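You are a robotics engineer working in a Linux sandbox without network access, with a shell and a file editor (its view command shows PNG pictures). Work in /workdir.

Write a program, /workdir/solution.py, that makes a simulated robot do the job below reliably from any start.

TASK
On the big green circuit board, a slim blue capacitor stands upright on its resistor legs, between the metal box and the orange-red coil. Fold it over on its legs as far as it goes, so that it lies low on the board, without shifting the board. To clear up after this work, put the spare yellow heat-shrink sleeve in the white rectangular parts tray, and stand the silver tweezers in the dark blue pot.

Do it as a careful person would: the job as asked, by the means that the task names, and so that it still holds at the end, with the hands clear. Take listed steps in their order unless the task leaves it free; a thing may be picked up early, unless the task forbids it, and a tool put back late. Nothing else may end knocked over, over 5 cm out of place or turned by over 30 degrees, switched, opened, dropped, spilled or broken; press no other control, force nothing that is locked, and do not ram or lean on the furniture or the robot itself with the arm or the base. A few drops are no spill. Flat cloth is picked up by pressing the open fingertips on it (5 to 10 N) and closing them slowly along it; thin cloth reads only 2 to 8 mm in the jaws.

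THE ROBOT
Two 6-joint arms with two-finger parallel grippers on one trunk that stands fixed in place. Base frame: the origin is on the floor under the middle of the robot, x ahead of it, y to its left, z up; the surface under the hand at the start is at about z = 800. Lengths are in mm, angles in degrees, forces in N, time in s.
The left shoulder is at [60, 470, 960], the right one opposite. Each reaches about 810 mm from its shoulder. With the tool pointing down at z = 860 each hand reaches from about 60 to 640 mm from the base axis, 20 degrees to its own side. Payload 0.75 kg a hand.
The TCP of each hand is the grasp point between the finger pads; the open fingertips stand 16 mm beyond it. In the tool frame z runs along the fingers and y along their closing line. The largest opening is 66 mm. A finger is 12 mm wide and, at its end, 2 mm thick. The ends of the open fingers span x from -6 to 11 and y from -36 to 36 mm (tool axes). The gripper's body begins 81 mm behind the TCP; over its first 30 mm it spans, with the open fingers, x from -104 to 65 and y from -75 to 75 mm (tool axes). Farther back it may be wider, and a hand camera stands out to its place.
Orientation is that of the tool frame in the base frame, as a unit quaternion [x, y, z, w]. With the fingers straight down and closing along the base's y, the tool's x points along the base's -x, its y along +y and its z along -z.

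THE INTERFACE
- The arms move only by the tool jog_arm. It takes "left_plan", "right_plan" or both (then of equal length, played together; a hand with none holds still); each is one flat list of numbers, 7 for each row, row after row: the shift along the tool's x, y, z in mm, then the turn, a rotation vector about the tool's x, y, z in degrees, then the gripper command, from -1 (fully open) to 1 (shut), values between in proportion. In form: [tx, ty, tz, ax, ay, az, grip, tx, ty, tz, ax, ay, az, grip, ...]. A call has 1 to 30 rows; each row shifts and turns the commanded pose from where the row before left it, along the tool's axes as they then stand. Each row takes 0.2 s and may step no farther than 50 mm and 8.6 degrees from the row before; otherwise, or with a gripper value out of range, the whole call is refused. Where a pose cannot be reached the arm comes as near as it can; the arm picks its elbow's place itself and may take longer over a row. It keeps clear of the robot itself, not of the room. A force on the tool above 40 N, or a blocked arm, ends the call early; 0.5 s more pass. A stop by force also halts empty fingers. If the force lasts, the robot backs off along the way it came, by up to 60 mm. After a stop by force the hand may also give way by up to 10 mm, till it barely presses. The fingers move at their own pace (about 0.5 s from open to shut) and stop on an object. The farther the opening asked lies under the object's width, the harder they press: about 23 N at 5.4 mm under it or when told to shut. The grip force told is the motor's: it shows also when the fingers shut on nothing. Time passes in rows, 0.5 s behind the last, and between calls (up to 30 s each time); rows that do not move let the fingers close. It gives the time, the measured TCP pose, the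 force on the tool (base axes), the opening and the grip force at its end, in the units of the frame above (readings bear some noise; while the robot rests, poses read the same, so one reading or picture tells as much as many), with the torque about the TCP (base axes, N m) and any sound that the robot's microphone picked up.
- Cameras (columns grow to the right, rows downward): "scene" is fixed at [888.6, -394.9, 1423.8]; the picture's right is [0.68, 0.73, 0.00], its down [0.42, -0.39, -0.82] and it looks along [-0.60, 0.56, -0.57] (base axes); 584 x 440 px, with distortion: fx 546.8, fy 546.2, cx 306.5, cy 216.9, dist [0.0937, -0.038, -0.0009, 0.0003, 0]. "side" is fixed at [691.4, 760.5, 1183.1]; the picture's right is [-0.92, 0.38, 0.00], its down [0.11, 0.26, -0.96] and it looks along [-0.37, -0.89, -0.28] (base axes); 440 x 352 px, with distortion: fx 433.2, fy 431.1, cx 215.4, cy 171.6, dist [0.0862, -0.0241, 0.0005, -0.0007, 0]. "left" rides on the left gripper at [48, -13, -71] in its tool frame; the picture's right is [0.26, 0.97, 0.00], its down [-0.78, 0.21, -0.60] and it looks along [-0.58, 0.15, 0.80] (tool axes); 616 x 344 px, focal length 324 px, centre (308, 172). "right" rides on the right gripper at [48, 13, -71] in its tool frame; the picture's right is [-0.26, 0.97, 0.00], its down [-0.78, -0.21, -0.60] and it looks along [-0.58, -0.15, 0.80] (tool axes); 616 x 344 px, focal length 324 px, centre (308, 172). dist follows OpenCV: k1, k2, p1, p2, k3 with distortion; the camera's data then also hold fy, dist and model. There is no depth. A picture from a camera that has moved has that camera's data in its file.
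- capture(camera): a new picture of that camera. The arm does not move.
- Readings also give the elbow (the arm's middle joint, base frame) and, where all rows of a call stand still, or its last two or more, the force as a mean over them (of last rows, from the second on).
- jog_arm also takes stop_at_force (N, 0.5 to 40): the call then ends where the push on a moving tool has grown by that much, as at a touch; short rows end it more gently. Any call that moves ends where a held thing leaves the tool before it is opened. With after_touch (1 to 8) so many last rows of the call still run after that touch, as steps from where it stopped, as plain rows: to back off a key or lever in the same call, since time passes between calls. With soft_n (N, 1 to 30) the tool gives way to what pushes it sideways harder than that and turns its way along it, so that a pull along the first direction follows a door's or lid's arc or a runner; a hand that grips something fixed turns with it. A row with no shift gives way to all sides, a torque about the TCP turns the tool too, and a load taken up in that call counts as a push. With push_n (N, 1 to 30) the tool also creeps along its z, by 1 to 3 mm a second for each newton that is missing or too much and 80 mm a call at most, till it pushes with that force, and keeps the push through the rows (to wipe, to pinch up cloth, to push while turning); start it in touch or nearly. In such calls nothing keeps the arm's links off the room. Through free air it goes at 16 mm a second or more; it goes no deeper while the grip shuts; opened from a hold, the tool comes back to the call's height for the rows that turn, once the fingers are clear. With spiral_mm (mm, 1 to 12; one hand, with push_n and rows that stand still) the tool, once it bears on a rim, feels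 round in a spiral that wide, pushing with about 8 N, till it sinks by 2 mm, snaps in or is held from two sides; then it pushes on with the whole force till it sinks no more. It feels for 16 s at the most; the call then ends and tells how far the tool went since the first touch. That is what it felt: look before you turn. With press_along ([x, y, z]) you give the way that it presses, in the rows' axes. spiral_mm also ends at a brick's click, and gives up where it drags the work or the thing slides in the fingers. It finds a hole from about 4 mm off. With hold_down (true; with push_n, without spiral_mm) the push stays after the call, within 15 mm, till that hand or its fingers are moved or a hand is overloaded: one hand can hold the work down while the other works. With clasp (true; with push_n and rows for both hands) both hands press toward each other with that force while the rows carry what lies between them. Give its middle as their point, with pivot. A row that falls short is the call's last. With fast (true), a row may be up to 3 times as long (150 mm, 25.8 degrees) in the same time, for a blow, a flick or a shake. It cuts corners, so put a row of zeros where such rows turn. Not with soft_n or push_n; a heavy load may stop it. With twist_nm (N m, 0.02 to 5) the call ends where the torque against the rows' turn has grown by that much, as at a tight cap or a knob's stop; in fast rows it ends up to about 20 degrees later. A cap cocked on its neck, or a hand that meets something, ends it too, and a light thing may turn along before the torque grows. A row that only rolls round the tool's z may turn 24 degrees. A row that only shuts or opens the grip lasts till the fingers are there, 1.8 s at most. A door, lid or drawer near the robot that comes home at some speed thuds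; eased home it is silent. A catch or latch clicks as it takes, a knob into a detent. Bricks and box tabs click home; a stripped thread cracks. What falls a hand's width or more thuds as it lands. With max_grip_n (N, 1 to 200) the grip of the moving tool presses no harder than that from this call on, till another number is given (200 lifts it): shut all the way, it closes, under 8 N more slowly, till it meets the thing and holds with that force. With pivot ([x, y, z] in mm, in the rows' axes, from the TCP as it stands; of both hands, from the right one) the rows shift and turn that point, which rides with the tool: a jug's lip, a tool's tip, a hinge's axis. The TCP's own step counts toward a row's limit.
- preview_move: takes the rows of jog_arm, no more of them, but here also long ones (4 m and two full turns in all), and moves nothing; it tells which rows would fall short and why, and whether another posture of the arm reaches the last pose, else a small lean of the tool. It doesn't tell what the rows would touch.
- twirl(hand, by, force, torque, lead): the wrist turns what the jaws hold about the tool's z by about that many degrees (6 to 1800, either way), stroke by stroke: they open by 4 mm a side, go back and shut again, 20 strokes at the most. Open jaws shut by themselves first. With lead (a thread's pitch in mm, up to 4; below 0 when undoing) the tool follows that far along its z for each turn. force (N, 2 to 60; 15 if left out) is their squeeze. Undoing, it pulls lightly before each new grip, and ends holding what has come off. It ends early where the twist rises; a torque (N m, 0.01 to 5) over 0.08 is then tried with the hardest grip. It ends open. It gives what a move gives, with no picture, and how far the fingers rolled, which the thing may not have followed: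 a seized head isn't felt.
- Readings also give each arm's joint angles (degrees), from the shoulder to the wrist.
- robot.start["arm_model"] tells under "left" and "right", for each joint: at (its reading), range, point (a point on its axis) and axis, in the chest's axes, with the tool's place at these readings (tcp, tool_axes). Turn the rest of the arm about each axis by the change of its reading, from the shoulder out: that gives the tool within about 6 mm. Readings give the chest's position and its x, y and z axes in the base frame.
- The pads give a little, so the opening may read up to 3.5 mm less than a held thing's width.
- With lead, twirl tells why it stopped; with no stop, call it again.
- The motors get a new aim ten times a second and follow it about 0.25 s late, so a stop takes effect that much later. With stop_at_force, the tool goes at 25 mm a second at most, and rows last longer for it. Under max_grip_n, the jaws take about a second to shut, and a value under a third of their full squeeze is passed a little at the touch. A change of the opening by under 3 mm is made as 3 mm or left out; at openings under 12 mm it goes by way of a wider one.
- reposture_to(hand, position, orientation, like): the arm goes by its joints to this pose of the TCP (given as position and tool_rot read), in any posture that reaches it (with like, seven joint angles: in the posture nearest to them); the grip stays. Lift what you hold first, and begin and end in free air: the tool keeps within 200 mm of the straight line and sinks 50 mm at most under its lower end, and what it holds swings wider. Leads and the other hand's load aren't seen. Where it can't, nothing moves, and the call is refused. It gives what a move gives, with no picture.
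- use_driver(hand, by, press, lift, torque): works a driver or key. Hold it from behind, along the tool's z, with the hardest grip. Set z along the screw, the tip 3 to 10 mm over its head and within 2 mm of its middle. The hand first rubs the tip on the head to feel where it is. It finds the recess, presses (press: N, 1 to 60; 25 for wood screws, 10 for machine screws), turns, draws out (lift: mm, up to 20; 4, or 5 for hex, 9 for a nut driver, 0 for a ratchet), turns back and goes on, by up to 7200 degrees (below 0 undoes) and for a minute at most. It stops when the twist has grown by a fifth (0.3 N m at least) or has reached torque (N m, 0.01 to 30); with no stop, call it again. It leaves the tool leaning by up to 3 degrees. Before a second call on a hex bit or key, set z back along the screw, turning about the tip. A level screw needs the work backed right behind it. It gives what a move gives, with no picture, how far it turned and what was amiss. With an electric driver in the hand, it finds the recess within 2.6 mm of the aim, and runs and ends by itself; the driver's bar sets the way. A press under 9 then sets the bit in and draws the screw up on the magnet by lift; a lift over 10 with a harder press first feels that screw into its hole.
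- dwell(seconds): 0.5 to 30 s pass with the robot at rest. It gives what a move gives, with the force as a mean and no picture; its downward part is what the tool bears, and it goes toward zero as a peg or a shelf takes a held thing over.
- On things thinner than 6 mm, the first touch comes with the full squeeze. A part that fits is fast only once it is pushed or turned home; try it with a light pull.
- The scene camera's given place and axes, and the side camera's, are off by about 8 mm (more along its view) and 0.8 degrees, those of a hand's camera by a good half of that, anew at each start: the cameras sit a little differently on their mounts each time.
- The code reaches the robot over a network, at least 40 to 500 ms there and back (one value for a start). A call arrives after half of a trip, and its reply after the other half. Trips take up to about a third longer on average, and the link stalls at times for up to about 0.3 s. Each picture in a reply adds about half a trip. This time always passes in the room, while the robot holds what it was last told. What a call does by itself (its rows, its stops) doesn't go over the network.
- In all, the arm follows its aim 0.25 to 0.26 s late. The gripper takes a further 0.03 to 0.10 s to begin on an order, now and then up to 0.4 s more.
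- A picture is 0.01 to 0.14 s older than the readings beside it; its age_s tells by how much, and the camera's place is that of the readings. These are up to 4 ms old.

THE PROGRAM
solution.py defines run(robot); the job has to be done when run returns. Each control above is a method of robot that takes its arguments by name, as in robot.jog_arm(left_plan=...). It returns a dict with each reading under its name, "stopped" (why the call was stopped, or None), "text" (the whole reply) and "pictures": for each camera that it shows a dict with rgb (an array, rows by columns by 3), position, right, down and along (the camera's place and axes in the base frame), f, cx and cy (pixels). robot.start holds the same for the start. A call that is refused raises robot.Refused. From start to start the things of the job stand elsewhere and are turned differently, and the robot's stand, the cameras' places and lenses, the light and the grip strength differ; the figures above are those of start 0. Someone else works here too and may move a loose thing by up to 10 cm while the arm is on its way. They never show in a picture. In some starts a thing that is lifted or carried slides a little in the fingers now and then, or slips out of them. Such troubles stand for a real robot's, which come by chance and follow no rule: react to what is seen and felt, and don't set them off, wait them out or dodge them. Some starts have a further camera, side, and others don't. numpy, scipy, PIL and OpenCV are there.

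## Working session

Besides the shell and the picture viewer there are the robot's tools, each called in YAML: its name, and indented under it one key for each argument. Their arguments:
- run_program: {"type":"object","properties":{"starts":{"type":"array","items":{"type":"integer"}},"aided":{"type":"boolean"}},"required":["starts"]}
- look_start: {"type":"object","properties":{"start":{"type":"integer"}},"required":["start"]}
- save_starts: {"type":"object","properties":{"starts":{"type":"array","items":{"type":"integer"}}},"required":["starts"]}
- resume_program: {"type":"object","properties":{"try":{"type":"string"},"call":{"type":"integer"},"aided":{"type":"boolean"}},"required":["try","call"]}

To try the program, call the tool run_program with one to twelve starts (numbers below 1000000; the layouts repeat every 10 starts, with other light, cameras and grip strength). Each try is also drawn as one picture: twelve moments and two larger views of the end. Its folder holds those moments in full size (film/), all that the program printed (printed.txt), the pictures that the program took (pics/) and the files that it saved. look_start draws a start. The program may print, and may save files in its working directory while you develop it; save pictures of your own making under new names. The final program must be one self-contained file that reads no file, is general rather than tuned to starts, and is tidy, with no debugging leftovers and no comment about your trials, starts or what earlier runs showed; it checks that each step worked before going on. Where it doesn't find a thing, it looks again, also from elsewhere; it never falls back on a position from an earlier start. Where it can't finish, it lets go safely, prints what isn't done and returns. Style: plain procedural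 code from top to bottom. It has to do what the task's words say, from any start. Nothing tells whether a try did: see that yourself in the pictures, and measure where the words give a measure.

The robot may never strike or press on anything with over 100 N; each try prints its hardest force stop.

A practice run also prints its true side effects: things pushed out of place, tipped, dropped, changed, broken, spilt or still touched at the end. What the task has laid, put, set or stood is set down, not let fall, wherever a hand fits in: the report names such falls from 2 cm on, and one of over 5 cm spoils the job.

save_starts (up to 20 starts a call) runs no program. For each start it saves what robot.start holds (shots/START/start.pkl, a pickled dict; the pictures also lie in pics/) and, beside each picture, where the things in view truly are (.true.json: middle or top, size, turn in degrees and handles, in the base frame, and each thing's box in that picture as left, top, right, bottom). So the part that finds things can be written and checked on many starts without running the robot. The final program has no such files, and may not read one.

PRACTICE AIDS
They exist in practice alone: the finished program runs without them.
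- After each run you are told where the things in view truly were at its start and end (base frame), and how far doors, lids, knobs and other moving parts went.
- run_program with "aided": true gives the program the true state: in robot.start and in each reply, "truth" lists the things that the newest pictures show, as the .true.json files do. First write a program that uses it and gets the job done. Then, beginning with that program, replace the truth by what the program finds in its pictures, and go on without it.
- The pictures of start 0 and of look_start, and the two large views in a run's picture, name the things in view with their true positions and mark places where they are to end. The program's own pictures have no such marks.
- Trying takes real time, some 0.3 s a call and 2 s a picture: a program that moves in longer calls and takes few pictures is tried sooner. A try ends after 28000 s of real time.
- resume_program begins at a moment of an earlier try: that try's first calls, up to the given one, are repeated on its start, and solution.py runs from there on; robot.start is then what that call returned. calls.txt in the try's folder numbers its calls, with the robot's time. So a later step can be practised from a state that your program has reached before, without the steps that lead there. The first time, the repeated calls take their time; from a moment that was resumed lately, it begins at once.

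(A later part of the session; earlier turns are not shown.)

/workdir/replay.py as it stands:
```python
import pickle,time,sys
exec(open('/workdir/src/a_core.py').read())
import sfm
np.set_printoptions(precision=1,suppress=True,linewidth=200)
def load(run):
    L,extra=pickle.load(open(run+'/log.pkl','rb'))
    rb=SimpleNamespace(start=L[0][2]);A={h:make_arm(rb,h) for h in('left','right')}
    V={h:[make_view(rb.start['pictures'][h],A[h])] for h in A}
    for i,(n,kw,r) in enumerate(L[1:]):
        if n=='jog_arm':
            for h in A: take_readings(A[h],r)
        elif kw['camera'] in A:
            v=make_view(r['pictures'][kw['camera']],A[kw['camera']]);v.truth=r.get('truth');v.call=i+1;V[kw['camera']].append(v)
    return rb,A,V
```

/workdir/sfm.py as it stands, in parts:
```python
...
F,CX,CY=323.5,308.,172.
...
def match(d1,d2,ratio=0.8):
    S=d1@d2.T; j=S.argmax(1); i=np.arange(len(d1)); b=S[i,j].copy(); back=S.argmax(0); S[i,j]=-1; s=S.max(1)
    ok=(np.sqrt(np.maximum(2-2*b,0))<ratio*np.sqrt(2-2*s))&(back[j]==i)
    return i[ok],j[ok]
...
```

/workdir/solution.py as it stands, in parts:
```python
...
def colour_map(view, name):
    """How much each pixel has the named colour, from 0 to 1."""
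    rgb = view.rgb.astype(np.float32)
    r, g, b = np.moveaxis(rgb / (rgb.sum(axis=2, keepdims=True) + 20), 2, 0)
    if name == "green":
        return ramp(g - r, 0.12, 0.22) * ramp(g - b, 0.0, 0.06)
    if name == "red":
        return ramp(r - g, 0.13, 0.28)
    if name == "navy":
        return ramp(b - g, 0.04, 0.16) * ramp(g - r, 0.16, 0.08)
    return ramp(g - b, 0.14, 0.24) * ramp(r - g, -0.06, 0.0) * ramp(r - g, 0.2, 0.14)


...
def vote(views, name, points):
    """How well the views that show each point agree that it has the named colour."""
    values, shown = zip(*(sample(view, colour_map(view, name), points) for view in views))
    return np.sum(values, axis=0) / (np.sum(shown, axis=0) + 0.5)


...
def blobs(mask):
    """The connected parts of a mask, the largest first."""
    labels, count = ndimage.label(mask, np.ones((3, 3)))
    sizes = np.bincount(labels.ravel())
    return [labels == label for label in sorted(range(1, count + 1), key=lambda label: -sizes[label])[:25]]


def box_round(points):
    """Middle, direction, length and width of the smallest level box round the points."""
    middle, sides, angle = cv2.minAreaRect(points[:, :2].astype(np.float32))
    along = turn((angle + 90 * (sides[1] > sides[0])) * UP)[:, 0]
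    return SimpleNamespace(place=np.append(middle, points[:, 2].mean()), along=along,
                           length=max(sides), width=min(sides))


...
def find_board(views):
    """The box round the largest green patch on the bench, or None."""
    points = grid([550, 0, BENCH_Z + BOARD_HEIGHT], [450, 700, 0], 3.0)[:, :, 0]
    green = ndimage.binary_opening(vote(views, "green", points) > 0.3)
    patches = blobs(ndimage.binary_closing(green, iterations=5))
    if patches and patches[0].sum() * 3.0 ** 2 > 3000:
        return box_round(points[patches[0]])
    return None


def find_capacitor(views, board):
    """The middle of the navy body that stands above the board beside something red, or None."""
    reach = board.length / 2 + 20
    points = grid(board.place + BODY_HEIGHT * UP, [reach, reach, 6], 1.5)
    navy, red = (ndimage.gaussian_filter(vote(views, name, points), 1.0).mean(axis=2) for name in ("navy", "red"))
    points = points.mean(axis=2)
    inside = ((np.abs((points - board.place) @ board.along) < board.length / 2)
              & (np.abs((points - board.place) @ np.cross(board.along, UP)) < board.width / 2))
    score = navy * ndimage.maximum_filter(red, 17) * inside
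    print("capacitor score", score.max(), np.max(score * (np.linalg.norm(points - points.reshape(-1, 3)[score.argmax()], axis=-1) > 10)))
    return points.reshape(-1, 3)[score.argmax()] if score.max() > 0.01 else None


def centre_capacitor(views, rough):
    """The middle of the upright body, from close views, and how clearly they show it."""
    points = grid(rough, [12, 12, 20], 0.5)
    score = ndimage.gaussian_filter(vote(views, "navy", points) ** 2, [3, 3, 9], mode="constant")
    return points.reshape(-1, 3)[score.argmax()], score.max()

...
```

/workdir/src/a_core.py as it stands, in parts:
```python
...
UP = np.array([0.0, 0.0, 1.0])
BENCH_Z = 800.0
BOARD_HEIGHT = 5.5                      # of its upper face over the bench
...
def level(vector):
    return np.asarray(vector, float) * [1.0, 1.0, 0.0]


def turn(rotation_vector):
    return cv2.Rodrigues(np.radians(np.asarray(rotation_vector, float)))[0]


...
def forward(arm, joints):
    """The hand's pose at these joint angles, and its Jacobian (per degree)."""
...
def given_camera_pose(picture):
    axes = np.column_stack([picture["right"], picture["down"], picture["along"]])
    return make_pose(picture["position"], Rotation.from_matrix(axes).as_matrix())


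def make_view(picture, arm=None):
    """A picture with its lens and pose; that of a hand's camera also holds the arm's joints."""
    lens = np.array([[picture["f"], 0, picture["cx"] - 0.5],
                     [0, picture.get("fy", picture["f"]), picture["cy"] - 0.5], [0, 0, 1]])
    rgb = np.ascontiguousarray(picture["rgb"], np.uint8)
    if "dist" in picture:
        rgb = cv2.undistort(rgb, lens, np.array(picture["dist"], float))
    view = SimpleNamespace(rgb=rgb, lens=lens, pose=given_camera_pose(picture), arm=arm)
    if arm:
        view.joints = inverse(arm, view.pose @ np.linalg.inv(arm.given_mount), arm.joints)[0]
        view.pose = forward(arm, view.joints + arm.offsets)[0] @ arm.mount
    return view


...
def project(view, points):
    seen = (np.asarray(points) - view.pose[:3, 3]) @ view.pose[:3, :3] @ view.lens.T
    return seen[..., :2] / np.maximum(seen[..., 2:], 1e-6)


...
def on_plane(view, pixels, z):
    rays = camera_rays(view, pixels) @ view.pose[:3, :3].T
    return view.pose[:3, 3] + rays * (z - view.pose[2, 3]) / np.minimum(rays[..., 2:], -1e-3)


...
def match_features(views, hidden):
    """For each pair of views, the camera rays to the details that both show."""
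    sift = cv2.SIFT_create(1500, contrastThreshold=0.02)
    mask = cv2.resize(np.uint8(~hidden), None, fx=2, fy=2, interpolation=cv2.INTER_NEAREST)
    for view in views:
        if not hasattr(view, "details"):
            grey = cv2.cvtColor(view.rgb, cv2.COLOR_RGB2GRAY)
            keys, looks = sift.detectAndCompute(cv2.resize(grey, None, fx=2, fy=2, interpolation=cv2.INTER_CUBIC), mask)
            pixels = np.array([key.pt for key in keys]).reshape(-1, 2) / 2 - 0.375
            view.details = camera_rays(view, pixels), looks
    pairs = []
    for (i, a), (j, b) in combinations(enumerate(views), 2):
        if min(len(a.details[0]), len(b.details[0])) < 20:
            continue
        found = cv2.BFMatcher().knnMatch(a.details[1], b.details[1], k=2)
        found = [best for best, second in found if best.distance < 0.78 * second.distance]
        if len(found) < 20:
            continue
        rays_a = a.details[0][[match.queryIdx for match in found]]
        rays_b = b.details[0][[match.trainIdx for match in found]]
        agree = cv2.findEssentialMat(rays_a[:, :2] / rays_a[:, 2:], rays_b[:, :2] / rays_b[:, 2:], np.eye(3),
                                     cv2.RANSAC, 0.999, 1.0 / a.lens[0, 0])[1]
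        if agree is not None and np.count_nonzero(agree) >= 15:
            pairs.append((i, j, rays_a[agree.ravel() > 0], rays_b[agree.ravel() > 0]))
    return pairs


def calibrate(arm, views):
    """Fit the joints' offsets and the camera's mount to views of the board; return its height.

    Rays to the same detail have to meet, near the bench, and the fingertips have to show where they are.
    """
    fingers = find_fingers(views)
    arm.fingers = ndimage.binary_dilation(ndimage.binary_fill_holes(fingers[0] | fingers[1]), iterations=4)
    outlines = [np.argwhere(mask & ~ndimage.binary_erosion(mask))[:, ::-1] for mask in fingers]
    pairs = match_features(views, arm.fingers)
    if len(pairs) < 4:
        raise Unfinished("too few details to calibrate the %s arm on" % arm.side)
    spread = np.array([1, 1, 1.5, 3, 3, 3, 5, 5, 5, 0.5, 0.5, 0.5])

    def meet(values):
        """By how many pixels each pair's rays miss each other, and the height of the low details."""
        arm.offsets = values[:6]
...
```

View /workdir/v/a.png

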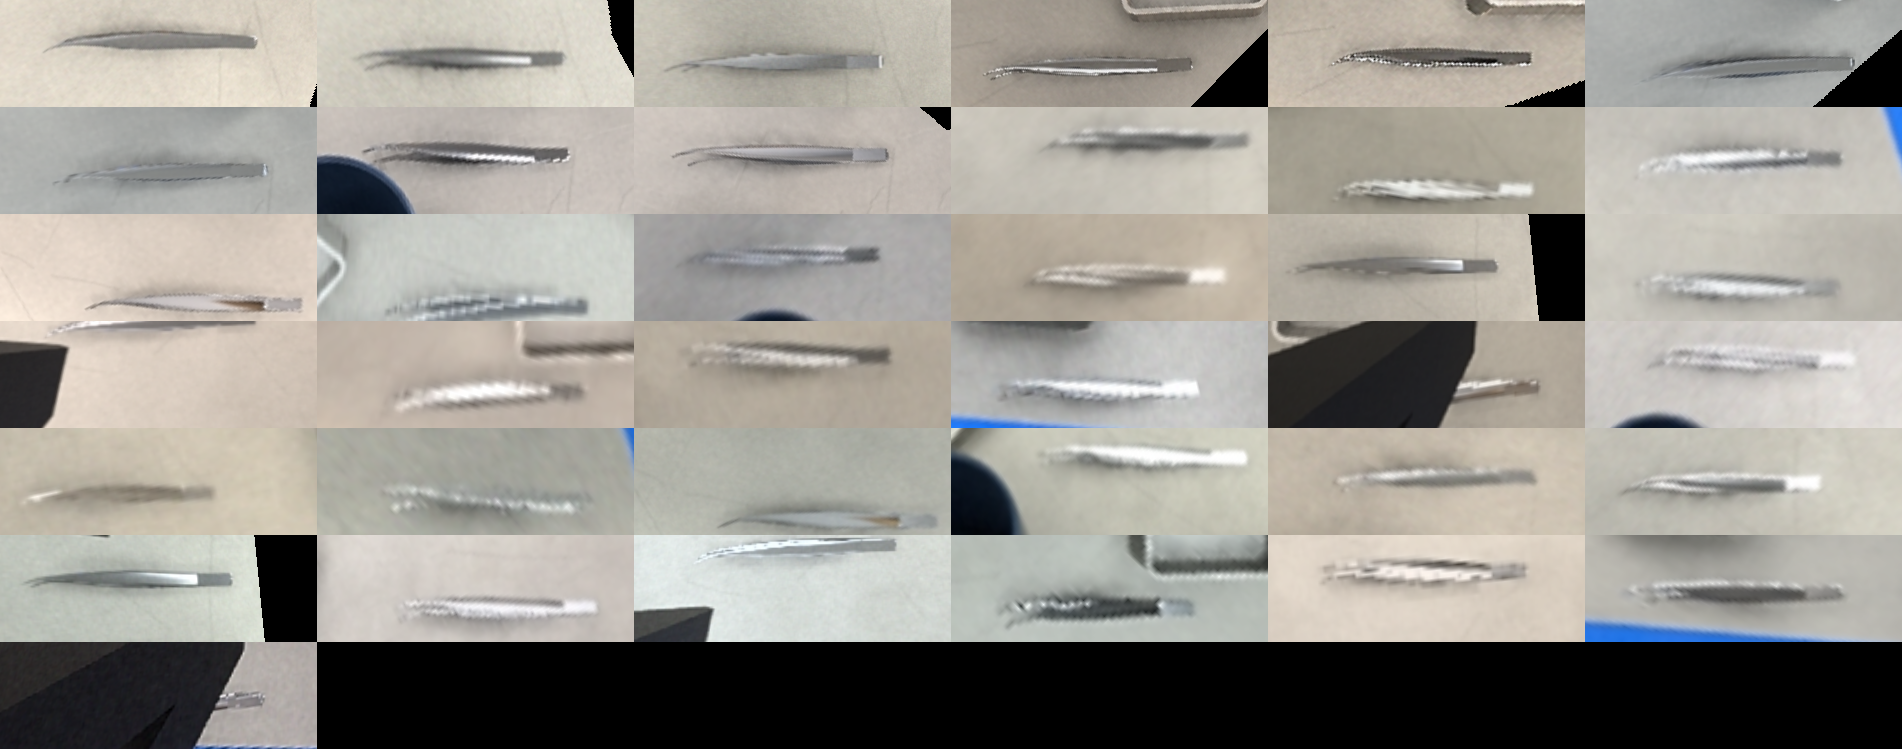

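```bash
cd /workdir && cat > src/b_see.py <<'E'


# ---------------------------------------------------------------- colours and shapes

def ramp(values, low, high):
    return np.clip((values - low) / (high - low), 0.0, 1.0)


def balanced(view):
    """The picture scaled so that the light bench top is white, of brightness 1."""
    palest = view.rgb.min(axis=2)
    low, high = np.percentile(palest, [85, 95])
    return np.float32(view.rgb / np.maximum(view.rgb[(palest >= low) & (palest <= high)].mean(axis=0), 1))


def colour_map(view, name):
    """How much each pixel has the named colour, from 0 to 1."""
    rgb = 200 * balanced(view) if name == "slate" else np.float32(view.rgb)
    total = rgb.sum(axis=2)
    r, g, b = np.moveaxis(rgb, 2, 0) / (total + 20)
    if name == "green":
        return ramp(g - r, 0.12, 0.22) * ramp(g - b, 0.0, 0.06)
    if name == "red":
        return ramp(r - g, 0.13, 0.28)
    if name == "navy":
        return ramp(b - g, 0.04, 0.16) * ramp(g - r, 0.16, 0.08)
    if name == "slate":
        return ramp(b - r, 0.04, 0.1) * ramp(b - r, 0.45, 0.35) * ramp(b - g, 0.0, 0.04) * ramp(total, 420, 340)
    return ramp(g - b, 0.13, 0.22) * ramp(r - g, -0.08, -0.02) * ramp(r - g, 0.24, 0.17)


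def sample(view, image, points):
    """The image's values where the points lie in the view, and which of them can be seen there."""
    pixels = np.float32(project(view, points)).reshape(len(points), -1, 2).clip(-10, 2000)
    shown = cv2.remap(np.uint8(~view.hidden), pixels, None, cv2.INTER_NEAREST).reshape(points.shape[:-1]) > 0
    values = cv2.remap(np.float32(image), pixels, None, cv2.INTER_LINEAR, borderMode=cv2.BORDER_REPLICATE)
    return values.reshape(shown.shape), shown


def vote(views, name, points):
    """How well the views that show each point agree that it has the named colour."""
    values, shown = zip(*(sample(view, colour_map(view, name), points) for view in views))
    return np.sum(np.multiply(values, shown), axis=0) / (np.sum(shown, axis=0) + 0.5)


def grid(centre, reach, step):
    """Points all round the centre, as far as `reach` along each axis; a level sheet if two are given."""
    lines = [np.arange(-far, far + 1e-6, step) for far in reach] + [0.0] * (3 - len(reach))
    return centre + np.stack(np.meshgrid(*lines, indexing="ij"), axis=-1).squeeze()


def search_sheet(near, height):
    """Points at this height to search on, and their spacing: finely round a place, else all over the bench."""
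    if near is None:
        return grid([420, 0, BENCH_Z + height], [300, 620], 2.0), 2.0
    return grid(level(near) + (BENCH_Z + height) * UP, [170, 170], 1.0), 1.0


def blobs(mask):
    """The connected parts of a mask, the largest first."""
    labels, count = ndimage.label(mask, np.ones((3, 3)))
    sizes = np.bincount(labels.ravel())
    return [labels == label for label in sorted(range(1, count + 1), key=lambda label: -sizes[label])[:25]]


def box_round(points):
    """Middle, direction, length and width of the smallest level box round the points."""
    middle, sides, angle = cv2.minAreaRect(points[:, :2].astype(np.float32))
    along = turn((angle + 90 * (sides[1] > sides[0])) * UP)[:, 0]
    return SimpleNamespace(place=np.append(middle, points[:, 2].mean()), along=along,
                           length=max(sides), width=min(sides))


def in_box(points, box, margin=0.0):
    return ((np.abs((points - box.place) @ box.along) < box.length / 2 + margin)
            & (np.abs((points - box.place) @ np.cross(UP, box.along)) < box.width / 2 + margin))


def best_match(image, points, step, shape, angles):
    """Place, direction and score of the best fit of a shape to an image laid on the points.

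    The shape gives two masks over its own axes: where the image should be high, and where low.
    """
    spots = grid(np.zeros(3), [80, 80], step)

    def fit(angle):
        high, low = shape(*np.moveaxis(spots @ turn(angle * UP), 2, 0)[:2])
        scores = cv2.filter2D(np.float32(image), -1, np.float32(high / high.sum() - low / low.sum()))
        return SimpleNamespace(place=points.reshape(-1, 3)[scores.argmax()], along=turn(angle * UP)[:, 0],
                               angle=angle, score=scores.max())

    best = max(map(fit, angles), key=lambda match: match.score)
    return max(map(fit, best.angle + np.linspace(-0.5, 0.5, 7) * (angles[1] - angles[0])), key=lambda match: match.score)


# ---------------------------------------------------------------- finding the things

BODY_HEIGHT = 22.0                      # of the middle of the capacitor's body over the board
BODY_RADIUS = 2.7
FULL_FOLD = 68.0
SLEEVE_RADIUS = 3.5
TRAY_LENGTH, TRAY_WIDTH, TRAY_HEIGHT, TRAY_FLOOR = 110.0, 84.0, 14.0, 3.0
POT_RADIUS, POT_HEIGHT, POT_FLOOR = 40.0, 80.0, 6.0
TWEEZERS_LENGTH = 121.0


def find_board(views):
    """The box round the largest green patch on the bench, or None."""
    points = grid([550, 0, BENCH_Z + BOARD_HEIGHT], [450, 700], 2.0)
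    green = ndimage.binary_opening(vote(views, "green", points) > 0.3, iterations=2)
    patches = blobs(ndimage.binary_closing(green, iterations=8))
    if patches and patches[0].sum() * 2.0 ** 2 > 3000:
        return box_round(points[patches[0]])
    return None


def find_capacitor(views, board):
    """The middle of the navy body that stands above the board beside something red, or None."""
    reach = board.length / 2 + 20
    points = grid(board.place + BODY_HEIGHT * UP, [reach, reach, 6], 1.5)
    navy, red = (ndimage.gaussian_filter(vote(views, name, points), 1.0).mean(axis=2) for name in ("navy", "red"))
    points = points.mean(axis=2)
    score = navy * ndimage.maximum_filter(red, 17) * in_box(points, board)
    return points.reshape(-1, 3)[score.argmax()] if score.max() > 0.03 else None


def centre_capacitor(views, rough):
    """The middle of the upright body, from close views, or None if they do not show it."""
    points = grid(rough, [12, 12, 20], 0.5)
    score = ndimage.gaussian_filter(vote(views, "navy", points) ** 2, [3, 3, 9], mode="constant")
    return points.reshape(-1, 3)[score.argmax()] if score.max() > 0.12 else None


def find_sleeve(view, near=None):
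    points, step = search_sheet(near, SLEEVE_RADIUS)
    yellow, shown = sample(view, colour_map(view, "yellow"), points)
    green = ndimage.uniform_filter(sample(view, colour_map(view, "green"), points)[0], int(30 / step))
    for patch in blobs(shown & (yellow > 0.5)):
        sleeve = box_round(points[patch])
        if 24 < sleeve.length < 48 and 3 < sleeve.width < 16 and green[patch].mean() < 0.1:
            spots = points[patch] - points[patch].mean(axis=0)
            sleeve.place, sleeve.along = points[patch].mean(axis=0), np.linalg.eigh(spots.T @ spots)[1][:, 2]
            sleeve.score = 1.0
            return sleeve
    return None


def tray_shape(u, v):
    corner = 9.0
    u, v = np.abs(u) - TRAY_LENGTH / 2 + corner, np.abs(v) - TRAY_WIDTH / 2 + corner
    off_rim = np.abs(np.hypot(u.clip(0), v.clip(0)) + np.maximum(u, v).clip(None, 0) - corner + 1.7)
    return ramp(off_rim, 2.0, 0.5), ramp(np.abs(off_rim - 4.5), 2.0, 1.0)


def find_tray(view, near=None):
    points, step = search_sheet(near, TRAY_HEIGHT)
    light, shown = sample(view, np.log(balanced(view).min(axis=2) + 0.05), points)
    ridge = np.tanh((light - ndimage.gaussian_filter(light, 4 / step)) / 0.05) * shown
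    tray = best_match(ridge, points, step, tray_shape, np.arange(0, 180, 4))
    tray.length, tray.width = TRAY_LENGTH, TRAY_WIDTH
    return tray


def pot_shape(u, v):
    radius = np.hypot(u, v)
    return radius < POT_RADIUS, (radius > POT_RADIUS) & (radius < POT_RADIUS + 10) & (u > -15)


def find_pot(view, near=None):
    points, step = search_sheet(near, POT_HEIGHT)
    slate, shown = sample(view, colour_map(view, "slate"), points)
    return best_match(np.where(shown, slate, 0.4), points, step, pot_shape, np.arange(0, 360, 30))


def tweezers_shape(u, v):
    """The points lie toward +u."""
    half = TWEEZERS_LENGTH / 2
    outside = np.maximum(np.abs(v) - np.interp(u, [-half, -30, 12, 35, half], [3.8, 3.9, 5.0, 3.5, 0.5]), np.abs(u) - half)
    return ramp(outside, 2.0, 1.0), ramp(np.abs(outside - 6.5), 4.0, 3.0)


def find_tweezers(view, near=None, tray=None):
    points, step = search_sheet(near, 2.0)
    light, shown = sample(view, np.log(balanced(view).mean(axis=2) + 0.05), points)
    light = ndimage.gaussian_filter(light, 0.6 / step)
    edges = np.hypot(*np.gradient(light, step)) / 0.03
    fill = np.abs(light - ndimage.median_filter(light[::4, ::4], int(9 / step) | 1).repeat(4, 0).repeat(4, 1)[:light.shape[0], :light.shape[1]]) / 0.2
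    marked = np.tanh(edges ** 2 + fill ** 2)
    known = shown & (ndimage.minimum_filter(light, int(5 / step) | 1) > np.log(0.3))
    if tray:
        known &= ~in_box(on_plane(view, project(view, points), BENCH_Z + TRAY_HEIGHT / 2), tray, 6)
    return best_match(np.where(known, marked, 0.3), points, step, tweezers_shape, np.arange(0, 360, 4))
E
python3 - <<'E'
s=open('/workdir/src/a_core.py').read()
s=s.replace('''    view = SimpleNamespace(rgb=rgb, lens=lens, pose=given_camera_pose(picture), arm=arm)
''','''    view = SimpleNamespace(rgb=rgb, lens=lens, pose=given_camera_pose(picture), arm=arm, hidden=~rgb.any(axis=2))
''')
s=s.replace('''        view.pose = forward(arm, view.joints + arm.offsets)[0] @ arm.mount
    return view''','''        view.pose = forward(arm, view.joints + arm.offsets)[0] @ arm.mount
        view.hidden = np.zeros(rgb.shape[:2], bool) if arm.fingers is None else arm.fingers
    return view''')
s=s.replace('''    outlines = [np.argwhere''','''    for view in views:
        view.hidden = arm.fingers
    outlines = [np.argwhere''')
open('/workdir/src/a_core.py','w').write(s)
E
cat > t15.py <<'E'
exec(open('replay.py').read());exec(open('src/b_see.py').read())
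TW={0:(357,31,173),1:(336,26,-164),2:(403,-45,18),3:(302,24,-131),4:(363,93,153),5:(361,-8,171),6:(347,-11,-104),7:(299,35,91),8:(316,3,-100),9:(471,101,-95)}
POT={0:(443,-106),1:(374,-86),2:(406,-245),3:(424,44),4:(357,-18),5:(328,-119),6:(388,-204),7:(348,-247),8:(438,-191),9:(434,-123)}
def ev(v,s,tag,near=False):
    dy={2:-50,7:-50,4:50}.get(s%10,0);T=dict(sl=(410,270+dy,803),tr=(380,150+dy,814),pot=(*POT[s%10],880),tw=(*TW[s%10][:2],802))
    t=time.time();nr=lambda k:np.array(T[k])+[20,-20,0] if near else None
    tr=find_tray(v,nr('tr'));F=dict(sl=find_sleeve(v,nr('sl')),tr=tr,pot=find_pot(v,nr('pot')),tw=find_tweezers(v,nr('tw'),tr if tr.score>0.5 else None))
    o=f'{s:2d} {tag:7s}'
    for k,f in F.items():
        vis=sample(v,v.rgb[...,0],np.array([T[k]],float))[1][0]
        if f is None: o+=f' | {k} {"V" if vis else "-"} none       ';continue
        e=np.linalg.norm((f.place-T[k])[:2]);o+=f' | {k} {"V" if vis else "-"} {f.score:.2f} {e:4.0f}{"!" if e>40 else " "}'
        if k=='tw': o+=f' {(f.angle-TW[s%10][2])%360-180:.0f}'
    print(o,f'{time.time()-t:.1f}s')
if __name__=='__main__':
  for s in range(20):
    st=pickle.load(open(f'shots/{s}/start.pkl','rb'))
    for k in ('scene','side'):
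        if k in st['pictures']: ev(make_view(st['pictures'][k]),s,k)
E
python3 t15.py
```

```text
 0 scene   | sl V none        | tr V 0.86   27  | pot V 0.96   22  | tw V 0.77   25  -2 1.1s
 0 side    | sl V 1.00    4  | tr V 1.13    6  | pot V 0.91   18  | tw V 0.74  179! -102 1.1s
 1 scene   | sl V 1.00   20  | tr V 1.37   18  | pot V 0.95   18  | tw V 0.73   18  -1 1.1s
 1 side    | sl V 1.00   11  | tr V 1.25   14  | pot V 0.92   22  | tw V 0.74  181! 95 1.1s
 2 scene   | sl V none        | tr V 1.25    2  | pot V 0.93    2  | tw V 0.74    1  -1 1.1s
 2 side    | sl V none        | tr V 0.87   20  | pot V 0.93   14  | tw V 0.81  278! 73 1.1s
 3 scene   | sl V 1.00   25  | tr V 1.31   26  | pot V 0.86   31  | tw V 0.76  289! -139 1.1s
 3 side    | sl V 1.00   13  | tr V 1.12   14  | pot V 0.91   16  | tw V 0.74  406! 131 1.1s
 4 scene   | sl V none        | tr V 1.35   12  | pot V 0.95   10  | tw V 0.68  453! 116 1.1s
 4 side    | sl V 1.00   23  | tr V 0.72   28  | pot V 0.91   47! | tw V 0.72  569! -65 1.1s
 5 scene   | sl V 1.00   12  | tr V 1.13   13  | pot V 0.94    9  | tw V 0.71  160! 99 1.0s
 5 side    | sl V 1.00    6  | tr V 1.15    8  | pot V 0.91   17  | tw V 0.72  158! 72 1.0s
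 6 scene   | sl V none        | tr V 1.34   12  | pot V 0.96   12  | tw V 0.64  509! -76 1.0s
 6 side    | sl V 1.00   14  | tr V 1.09   16  | pot V 0.91   30  | tw V 0.76   21  -1 1.0s
 7 scene   | sl V none        | tr V 1.24   12  | pot V 0.94   13  | tw V 0.76  478! -91 1.0s
 7 side    | sl V none        | tr V 0.76   22  | pot V 0.92   21  | tw V 0.67  239! 44 1.0s
 8 scene   | sl V none        | tr V 0.87  276! | pot V 0.96    9  | tw V 0.66  208! -83 1.0s
 8 side    | sl V 1.00   11  | tr V 1.06   10  | pot V 0.89    7  | tw V 0.74  233! 98 1.0s
 9 scene   | sl V none        | tr V 1.41   12  | pot V 0.97   12  | tw V 0.66   11  0 1.0s
 9 side    | sl V none        | tr V 0.96    4  | pot V 0.94    4  | tw V 0.71  204! -165 1.0s
10 scene   | sl V none        | tr V 0.90   15  | pot V 0.95    8  | tw V 0.61  424! -173 1.0s
10 side    | sl V 1.00    9  | tr V 1.20   10  | pot V 0.92   13  | tw V 0.71  235! 79 1.0s
11 scene   | sl V none        | tr V 0.94   22  | pot V 0.93   26  | tw V 0.78   28  -1 1.0s
11 side    | sl V 1.00    8  | tr V 1.20    8  | pot V 0.92    8  | tw V 0.69  150! -129 0.9s
12 scene   | sl V 1.00    8  | tr V 1.26   10  | pot V 0.93   24  | tw V 0.71  224! 50 1.0s
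12 side    | sl V none        | tr V 0.75  240! | pot V 0.92    8  | tw V 0.78  160! 72 0.9s
13 scene   | sl V 1.00   24  | tr V 0.86  265! | pot V 0.95   20  | tw V 0.69   25  0 0.9s
13 side    | sl V 1.00    9  | tr V 1.17    9  | pot V 0.91   12  | tw V 0.74  125! -120 0.9s
14 scene   | sl V 1.00    7  | tr V 1.39    6  | pot V 0.95    4  | tw V 0.77    7  -0 0.9s
14 side    | sl V 1.00    2  | tr V 1.08    3  | pot V 0.92    5  | tw V 0.77  302! -63 1.0s
15 scene   | sl V 1.00   15  | tr V 1.38   15  | pot V 0.96   14  | tw V 0.74   16  -2 1.1s
15 side    | sl V 1.00   10  | tr V 0.88   14  | pot V 0.86    8  | tw V 0.71  186! 64 1.1s
16 scene   | sl V 1.00   26  | tr V 1.35   22  | pot V 0.96   15  | tw V 0.75  627! -166 1.1s
16 side    | sl V 1.00   12  | tr V 1.04   15  | pot V 0.91   32  | tw V 0.78   22  0 1.0s
17 scene   | sl V 1.00   18  | tr V 1.31   16  | pot V 0.95   12  | tw V 0.75  573! -1 1.1s
17 side    | sl V 1.00    4  | tr V 1.14    3  | pot V 0.84   11  | tw V 0.80  411! -32 1.0s
18 scene   | sl V none        | tr V 1.11   12  | pot V 0.95    8  | tw V 0.67  194! -170 1.1s
18 side    | sl V none        | tr V 0.66  270! | pot V 0.90   29  | tw V 0.72   36  -179 1.0s
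19 scene   | sl V 1.00    5  | tr V 1.17    4  | pot V 0.95    2  | tw V 0.70  579! -175 1.1s
19 side    | sl V none        | tr V 0.69  294! | pot V 0.88   43! | tw V 0.77  292! 174 1.0s
```

```bash
cd /workdir && ls && cat src/a_core.py
```

```text
align.py
an2.py
an3.py
an4.py
an5.py
an6.py
calls.py
e1.py
e2.py
e3.py
e4.py
e5.py
e6.py
e7.py
e8.py
e9.py
ev_cal.py
fake.py
geo.py
kin.py
lib0.py
map.pkl
map0.pkl
mont.py
pics
replay.py
runs
sfm.py
shots
solution.py
src
start0
summ.py
t1.py
t10.py
t11.py
t12.py
t13.py
t14.py
t15.py
t2.py
t3.py
t4.py
t5.py
t6.py
t7.py
t8.py
t9.py
track.py
v
"""Fold the capacitor over, put the sleeve in the tray and stand the tweezers in the pot.

Lengths are in mm and angles in degrees. A pose is a 4 x 4 matrix in the base frame;
the pose of a hand is that of the middle of its fingertips, with the tool's axes.
"""
from itertools import combinations, product
from types import SimpleNamespace

import cv2
import numpy as np
from scipy import ndimage
from scipy.optimize import least_squares
from scipy.spatial.transform import Rotation

UP = np.array([0.0, 0.0, 1.0])
BENCH_Z = 800.0
BOARD_HEIGHT = 5.5                      # of its upper face over the bench
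JOINTS = [0, 1, 3, 4, 5, 6]             # the readings hold a third joint that never moves
TIP = np.array([2.5, 0.0, 16.5])        # middle of the fingertips, seen from the TCP
TIP_HALF_WIDTH = 5.0
FULL_OPENING = 66.0


class Unfinished(Exception):
    """A step cannot be completed."""


# ---------------------------------------------------------------- geometry

def unit(vector):
    return vector / np.linalg.norm(vector, axis=-1, keepdims=True)


def level(vector):
    return np.asarray(vector, float) * [1.0, 1.0, 0.0]


def turn(rotation_vector):
    return cv2.Rodrigues(np.radians(np.asarray(rotation_vector, float)))[0]


def turn_of(matrix):
    return Rotation.from_matrix(matrix).as_rotvec(degrees=True)


def make_pose(place, axes=np.eye(3)):
    pose = np.eye(4)
    pose[:3, :3], pose[:3, 3] = axes, place
    return pose


def shifted(pose, shift):
    return make_pose(pose[:3, 3] + shift, pose[:3, :3])


def hand_axes(ahead, lean_to=UP, lean=0.0):
    """Fingers down and the camera looking `ahead`, then the fingertips swung toward `lean_to`."""
    ahead = unit(level(ahead))
    upright = np.column_stack([-ahead, np.cross(UP, ahead), -UP])
    if lean == 0:
        return upright
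    return turn(lean * np.cross(unit(level(lean_to)), UP)) @ upright


# ---------------------------------------------------------------- the arms

def make_arm(robot, side):
    start = robot.start
    model = start["arm_model"][side]
    chest = make_pose(start["chest position"], np.array(start["chest axes"]).T)
    tool = Rotation.from_matrix(np.array(model["tool_axes"]).T).as_matrix()
    arm = SimpleNamespace(
        robot=robot, side=side, chest=chest,
        axes=unit(np.array(model["axis"])[JOINTS]), points=np.array(model["point"])[JOINTS],
        home=np.array(model["at"])[JOINTS], limits=np.array(model["range"])[JOINTS],
        home_pose=make_pose(model["tcp"], tool) @ make_pose(TIP),
        offsets=np.zeros(6), way=np.zeros(6), lag=np.zeros(6), grip=-1.0, bench=BENCH_Z, fingers=None)
    arm.shoulder = (chest @ np.append(arm.points[1], 1.0))[:3]
    take_readings(arm, start)
    arm.command = read_pose(arm, start)
    arm.given_mount = np.linalg.inv(forward(arm, arm.home)[0]) @ given_camera_pose(start["pictures"][side])
    arm.mount = arm.given_mount
    return arm


def forward(arm, joints):
    """The hand's pose at these joint angles, and its Jacobian (per degree)."""
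    pose, axes, points = arm.chest, [], []
    for axis, point, angle in zip(arm.axes, arm.points, joints - arm.home):
        axes.append(pose[:3, :3] @ axis)
        points.append(pose[:3, :3] @ point + pose[:3, 3])
        swing = turn(axis * angle)
        pose = pose @ make_pose(point - swing @ point, swing)
    pose = pose @ arm.home_pose
    speeds = np.radians(np.cross(axes, pose[:3, 3] - np.array(points)))
    return pose, np.hstack([speeds, axes]).T


def inverse(arm, pose, joints, damping=1e-3):
    """The joint angles for a pose, near the given ones, and by how much they miss it."""
    joints = np.array(joints, float)
    for _ in range(40):
        reached, jacobian = forward(arm, joints)
        miss = np.append(pose[:3, 3] - reached[:3, 3], turn_of(pose[:3, :3] @ reached[:3, :3].T))
        step = np.linalg.solve(jacobian.T @ jacobian + damping * np.eye(6), jacobian.T @ miss)
        joints += step / max(1.0, np.abs(step).max() / 20)
        if np.abs(step).max() < 1e-3:
            break
    return joints, np.linalg.norm(miss)


def joints_for(arm, pose, near=None):
    """Joint readings that truly bring the hand to the pose with room to spare, or None."""
    if near is None:
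        out = unit(level(pose[:3, 3] - arm.shoulder))
        over = make_pose(arm.shoulder + 400 * out, hand_axes(out))
        near = inverse(arm, over, arm.home)[0] - arm.offsets
    joints, miss = inverse(arm, pose, near + arm.offsets)
    joints = (joints - arm.offsets + 180) % 360 - 180
    inside = np.all((joints > arm.limits[:, 0] + 4) & (joints < arm.limits[:, 1] - 4))
    return joints if miss < 0.3 and inside and 22 < joints[2] < 150 else None


def read_pose(arm, reply):
    axes = Rotation.from_quat(reply[arm.side + "_tool_rot"]).as_matrix()
    return make_pose(reply[arm.side + "_position"], axes) @ make_pose(TIP)


def take_readings(arm, reply):
    coarse = np.array(reply[arm.side + "_joint angles"])[JOINTS]
    arm.joints = inverse(arm, read_pose(arm, reply), coarse, damping=0.3)[0]
    arm.opening = reply[arm.side + "_opening"]


def hand_pose(arm):
    return forward(arm, arm.joints + arm.offsets)[0]


def play(arm, poses, rests=0, **options):
    """Send the commanded pose through these poses, one a row. False if the arm was stopped."""
    rows = []
    for pose in poses:
        step = make_pose(TIP) @ np.linalg.inv(arm.command) @ pose @ make_pose(-TIP)
        shift, swing = step[:3, 3], turn_of(step[:3, :3])
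        count = int(max(np.linalg.norm(shift) / 48, np.linalg.norm(swing) / 8.4)) + 1
        rows += [[*(shift @ turn(swing * done / count) / count), *(swing / count), arm.grip] for done in range(count)]
        arm.command = pose
    rows += [[0.0] * 6 + [arm.grip]] * rests
    for first in range(0, len(rows), 30):
        plan = [float(number) for row in rows[first:first + 30] for number in row]
        reply = arm.robot.jog_arm(**{arm.side + "_plan": plan}, **options)
        take_readings(arm, reply)
        arm.reply = reply
        if reply["stopped"] or "out of reach" in reply["text"]:
            arm.command, arm.way, arm.lag = read_pose(arm, reply), np.zeros(6), np.zeros(6)
            return False
    return True


def usual_lag(arm, joints, way):
    """How far a command has to lead each joint for it to move that way against its friction."""
    reach = np.linalg.norm(level(forward(arm, joints)[0][:3, 3] - arm.shoulder))
    lag = way * [0.15, 0.4, 0.5, 0.2, 0.25, 0.3]
    if way[1] < 0:
        lag[1] = -np.interp(reach, [200, 460, 640], [0.7, 1.5, 2.4])
    return lag


def move_joints(arm, waypoints, pace=25.0, rests=1, free=True):
    """Go through joint waypoints at `pace` mm a row, with the command leading by each joint's lag.

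    After a free move the lag that remains is measured; in touch with something it is kept.
    """
    poses, joints = [], arm.joints
    for goal in waypoints:
        way = np.where(np.abs(goal - joints) > 0.06, np.sign(goal - joints), arm.way)
        if np.any(way != arm.way):
            arm.lag = np.where(way == arm.way, arm.lag, usual_lag(arm, goal, way))
            arm.way = way
            poses.append(forward(arm, joints + arm.lag)[0])
        jacobians = [forward(arm, at)[1] for at in np.linspace(joints, goal, 3)]
        travel = max(np.linalg.norm(jacobian[:3] @ (goal - joints)) for jacobian in jacobians)
        swing = max(np.linalg.norm(jacobian[3:] @ (goal - joints)) for jacobian in jacobians)
        count = int(max(travel / pace, swing / 7, np.abs(goal - joints).max() / 9)) + 1
        poses += [forward(arm, at + arm.lag)[0] for at in np.linspace(joints, goal, count + 1)[1:]]
        joints = goal
    if not play(arm, poses, rests):
        return False
    if free:
        usual = usual_lag(arm, joints, arm.way)
        arm.lag = np.clip(arm.lag + joints - arm.joints, usual - 1.0, usual + 1.0)
    return True


def move(arm, poses, **options):
    """Move the hand through true poses. False if it was stopped on the way."""
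    waypoints, near = [], arm.joints
    for pose in poses:
        near = joints_for(arm, pose, near)
        if near is None:
            near = joints_for(arm, pose)
        if near is None:
            raise Unfinished("the %s hand cannot reach %s" % (arm.side, np.round(pose[:3, 3])))
        waypoints.append(near)
    return move_joints(arm, waypoints, **options)


def set_opening(arm, opening, force=200):
    arm.grip = 1.0 - 2.0 * opening / FULL_OPENING
    play(arm, [], rests=3, max_grip_n=force)


def park(arm):
    """Take the hand up and to its own side, out of the other arm's way."""
    ahead = np.array([1.0, 0.0, 0.0])
    move(arm, [make_pose(arm.shoulder + 260 * ahead + 80 * UP, hand_axes(ahead))], pace=35, rests=0)


# ---------------------------------------------------------------- pictures

def given_camera_pose(picture):
    axes = np.column_stack([picture["right"], picture["down"], picture["along"]])
    return make_pose(picture["position"], Rotation.from_matrix(axes).as_matrix())


def make_view(picture, arm=None):
    """A picture with its lens and pose; that of a hand's camera also holds the arm's joints."""
    lens = np.array([[picture["f"], 0, picture["cx"] - 0.5],
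                     [0, picture.get("fy", picture["f"]), picture["cy"] - 0.5], [0, 0, 1]])
    rgb = np.ascontiguousarray(picture["rgb"], np.uint8)
    if "dist" in picture:
        rgb = cv2.undistort(rgb, lens, np.array(picture["dist"], float))
    view = SimpleNamespace(rgb=rgb, lens=lens, pose=given_camera_pose(picture), arm=arm, hidden=~rgb.any(axis=2))
    if arm:
        view.joints = inverse(arm, view.pose @ np.linalg.inv(arm.given_mount), arm.joints)[0]
        view.pose = forward(arm, view.joints + arm.offsets)[0] @ arm.mount
        view.hidden = np.zeros(rgb.shape[:2], bool) if arm.fingers is None else arm.fingers
    return view


def look(arm):
    return make_view(arm.robot.capture(camera=arm.side)["pictures"][arm.side], arm)


def project(view, points):
    seen = (np.asarray(points) - view.pose[:3, 3]) @ view.pose[:3, :3] @ view.lens.T
    return seen[..., :2] / np.maximum(seen[..., 2:], 1e-6)


def camera_rays(view, pixels):
    pixels = np.asarray(pixels, float)
    return unit(np.concatenate([pixels, np.ones_like(pixels[..., :1])], -1) @ np.linalg.inv(view.lens).T)


def on_plane(view, pixels, z):
    rays = camera_rays(view, pixels) @ view.pose[:3, :3].T
    return view.pose[:3, 3] + rays * (z - view.pose[2, 3]) / np.minimum(rays[..., 2:], -1e-3)


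def viewpoint(arm, target, distance, bearing=0.0):
    """The most upright hand pose from which the camera looks at the target."""
    out = level(target - arm.shoulder)
    for lean in range(0, 55, 5):
        axes = hand_axes(turn(bearing * UP) @ out, out, lean)
        pose = make_pose(target - axes @ (arm.mount[:3, 3] + distance * arm.mount[:3, 2]), axes)
        joints = joints_for(arm, pose)
        if joints is not None and joints[2] > 45:
            return pose
    return None


def look_around(arm, target, stations):
    """Views of the target from those of the (distance, bearing) stations that can be reached."""
    views = []
    for distance, bearing in stations:
        pose = viewpoint(arm, target, distance, bearing)
        if pose is not None and any(move(arm, [pose], pace=30, rests=4) for _ in range(2)):
            views.append(look(arm))
    return views


# ---------------------------------------------------------------- calibration

def find_fingers(views):
    """Masks of the two open fingers: what stays dark while the hand moves."""
    brightest = np.max([view.rgb.max(axis=2) for view in views], axis=0)
    dark = ndimage.binary_opening(brightest < 0.55 * np.percentile(brightest, 75), iterations=1)
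    labels, count = ndimage.label(dark)
    largest = 1 + np.argsort(np.bincount(labels.ravel())[1:])[-2:]
    if count < 2:
        raise Unfinished("the fingers do not show in the hand's pictures")
    return sorted((labels == label for label in largest), key=lambda mask: np.nonzero(mask)[1].mean())


def fingertip_misses(view, mount, outlines):
    """How far each finger's outline reaches past its projected tip, in a fan of directions (px)."""
    camera = SimpleNamespace(pose=mount, lens=view.lens)
    misses = []
    for y, outline in zip((-FULL_OPENING / 2, FULL_OPENING / 2), outlines):
        corners = project(camera, [[TIP_HALF_WIDTH, y, 0], [-TIP_HALF_WIDTH, y, 0]])
        pointing = corners.mean(axis=0) - project(camera, [0, 1.2 * y, -30])
        angles = np.arctan2(pointing[1], pointing[0]) + np.radians(np.linspace(-45, 45, 7))
        fan = np.array([np.cos(angles), np.sin(angles)])
        misses.append((outline @ fan).max(axis=0) + 0.5 - (corners @ fan).max(axis=0))
    return np.concatenate(misses)


def match_features(views, hidden):
    """For each pair of views, the camera rays to the details that both show."""
    sift = cv2.SIFT_create(1500, contrastThreshold=0.02)
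    mask = cv2.resize(np.uint8(~hidden), None, fx=2, fy=2, interpolation=cv2.INTER_NEAREST)
    for view in views:
        if not hasattr(view, "details"):
            grey = cv2.cvtColor(view.rgb, cv2.COLOR_RGB2GRAY)
            keys, looks = sift.detectAndCompute(cv2.resize(grey, None, fx=2, fy=2, interpolation=cv2.INTER_CUBIC), mask)
            pixels = np.array([key.pt for key in keys]).reshape(-1, 2) / 2 - 0.375
            view.details = camera_rays(view, pixels), looks
    pairs = []
    for (i, a), (j, b) in combinations(enumerate(views), 2):
        if min(len(a.details[0]), len(b.details[0])) < 20:
            continue
        found = cv2.BFMatcher().knnMatch(a.details[1], b.details[1], k=2)
        found = [best for best, second in found if best.distance < 0.78 * second.distance]
        if len(found) < 20:
            continue
        rays_a = a.details[0][[match.queryIdx for match in found]]
        rays_b = b.details[0][[match.trainIdx for match in found]]
        agree = cv2.findEssentialMat(rays_a[:, :2] / rays_a[:, 2:], rays_b[:, :2] / rays_b[:, 2:], np.eye(3),
                                     cv2.RANSAC, 0.999, 1.0 / a.lens[0, 0])[1]
        if agree is not None and np.count_nonzero(agree) >= 15:
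            pairs.append((i, j, rays_a[agree.ravel() > 0], rays_b[agree.ravel() > 0]))
    return pairs


def calibrate(arm, views):
    """Fit the joints' offsets and the camera's mount to views of the board; return its height.

    Rays to the same detail have to meet, near the bench, and the fingertips have to show where they are.
    """
    fingers = find_fingers(views)
    arm.fingers = ndimage.binary_dilation(ndimage.binary_fill_holes(fingers[0] | fingers[1]), iterations=4)
    for view in views:
        view.hidden = arm.fingers
    outlines = [np.argwhere(mask & ~ndimage.binary_erosion(mask))[:, ::-1] for mask in fingers]
    pairs = match_features(views, arm.fingers)
    if len(pairs) < 4:
        raise Unfinished("too few details to calibrate the %s arm on" % arm.side)
    spread = np.array([1, 1, 1.5, 3, 3, 3, 5, 5, 5, 0.5, 0.5, 0.5])

    def meet(values):
        """By how many pixels each pair's rays miss each other, and the height of the low details."""
        arm.offsets = values[:6]
        arm.mount = make_pose(arm.given_mount[:3, 3] + values[6:9], turn(values[9:]) @ arm.given_mount[:3, :3])
        for view in views:
            view.pose = forward(arm, view.joints + arm.offsets)[0] @ arm.mount
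        gaps, heights = [], []
        for i, j, rays_a, rays_b in pairs:
            a, b = rays_a @ views[i].pose[:3, :3].T, rays_b @ views[j].pose[:3, :3].T
            base, normal = views[j].pose[:3, 3] - views[i].pose[:3, 3], np.cross(a, b)
            off_a, off_b = np.cross(base, a), np.cross(base, b)
            gaps.append(views[0].lens[0, 0] * (normal @ base) / np.sqrt(np.sum(off_a ** 2 + off_b ** 2, axis=1)))
            depth = np.sum(off_b * normal, axis=1) / np.sum(normal ** 2, axis=1)
            heights.append(views[i].pose[2, 3] + depth * a[:, 2])
        heights = np.sort(np.concatenate(heights))
        return gaps, heights[len(heights) // 10:len(heights) // 3].mean()

    def misses(values, blur):
        gaps, height = meet(values)
        gaps = [np.tanh(gap / blur) * blur * 10 / np.sqrt(len(gap) + 30) for gap in gaps]
        return np.concatenate(gaps + [values / spread, [(height - BENCH_Z - BOARD_HEIGHT) / 1.5],
                                      fingertip_misses(views[0], arm.mount, outlines)])

    values = np.zeros(12)
    for blur in (30, 5, 1):
        values = least_squares(misses, values, args=(blur,), x_scale=spread, max_nfev=20).x
    return meet(values)[1]
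```

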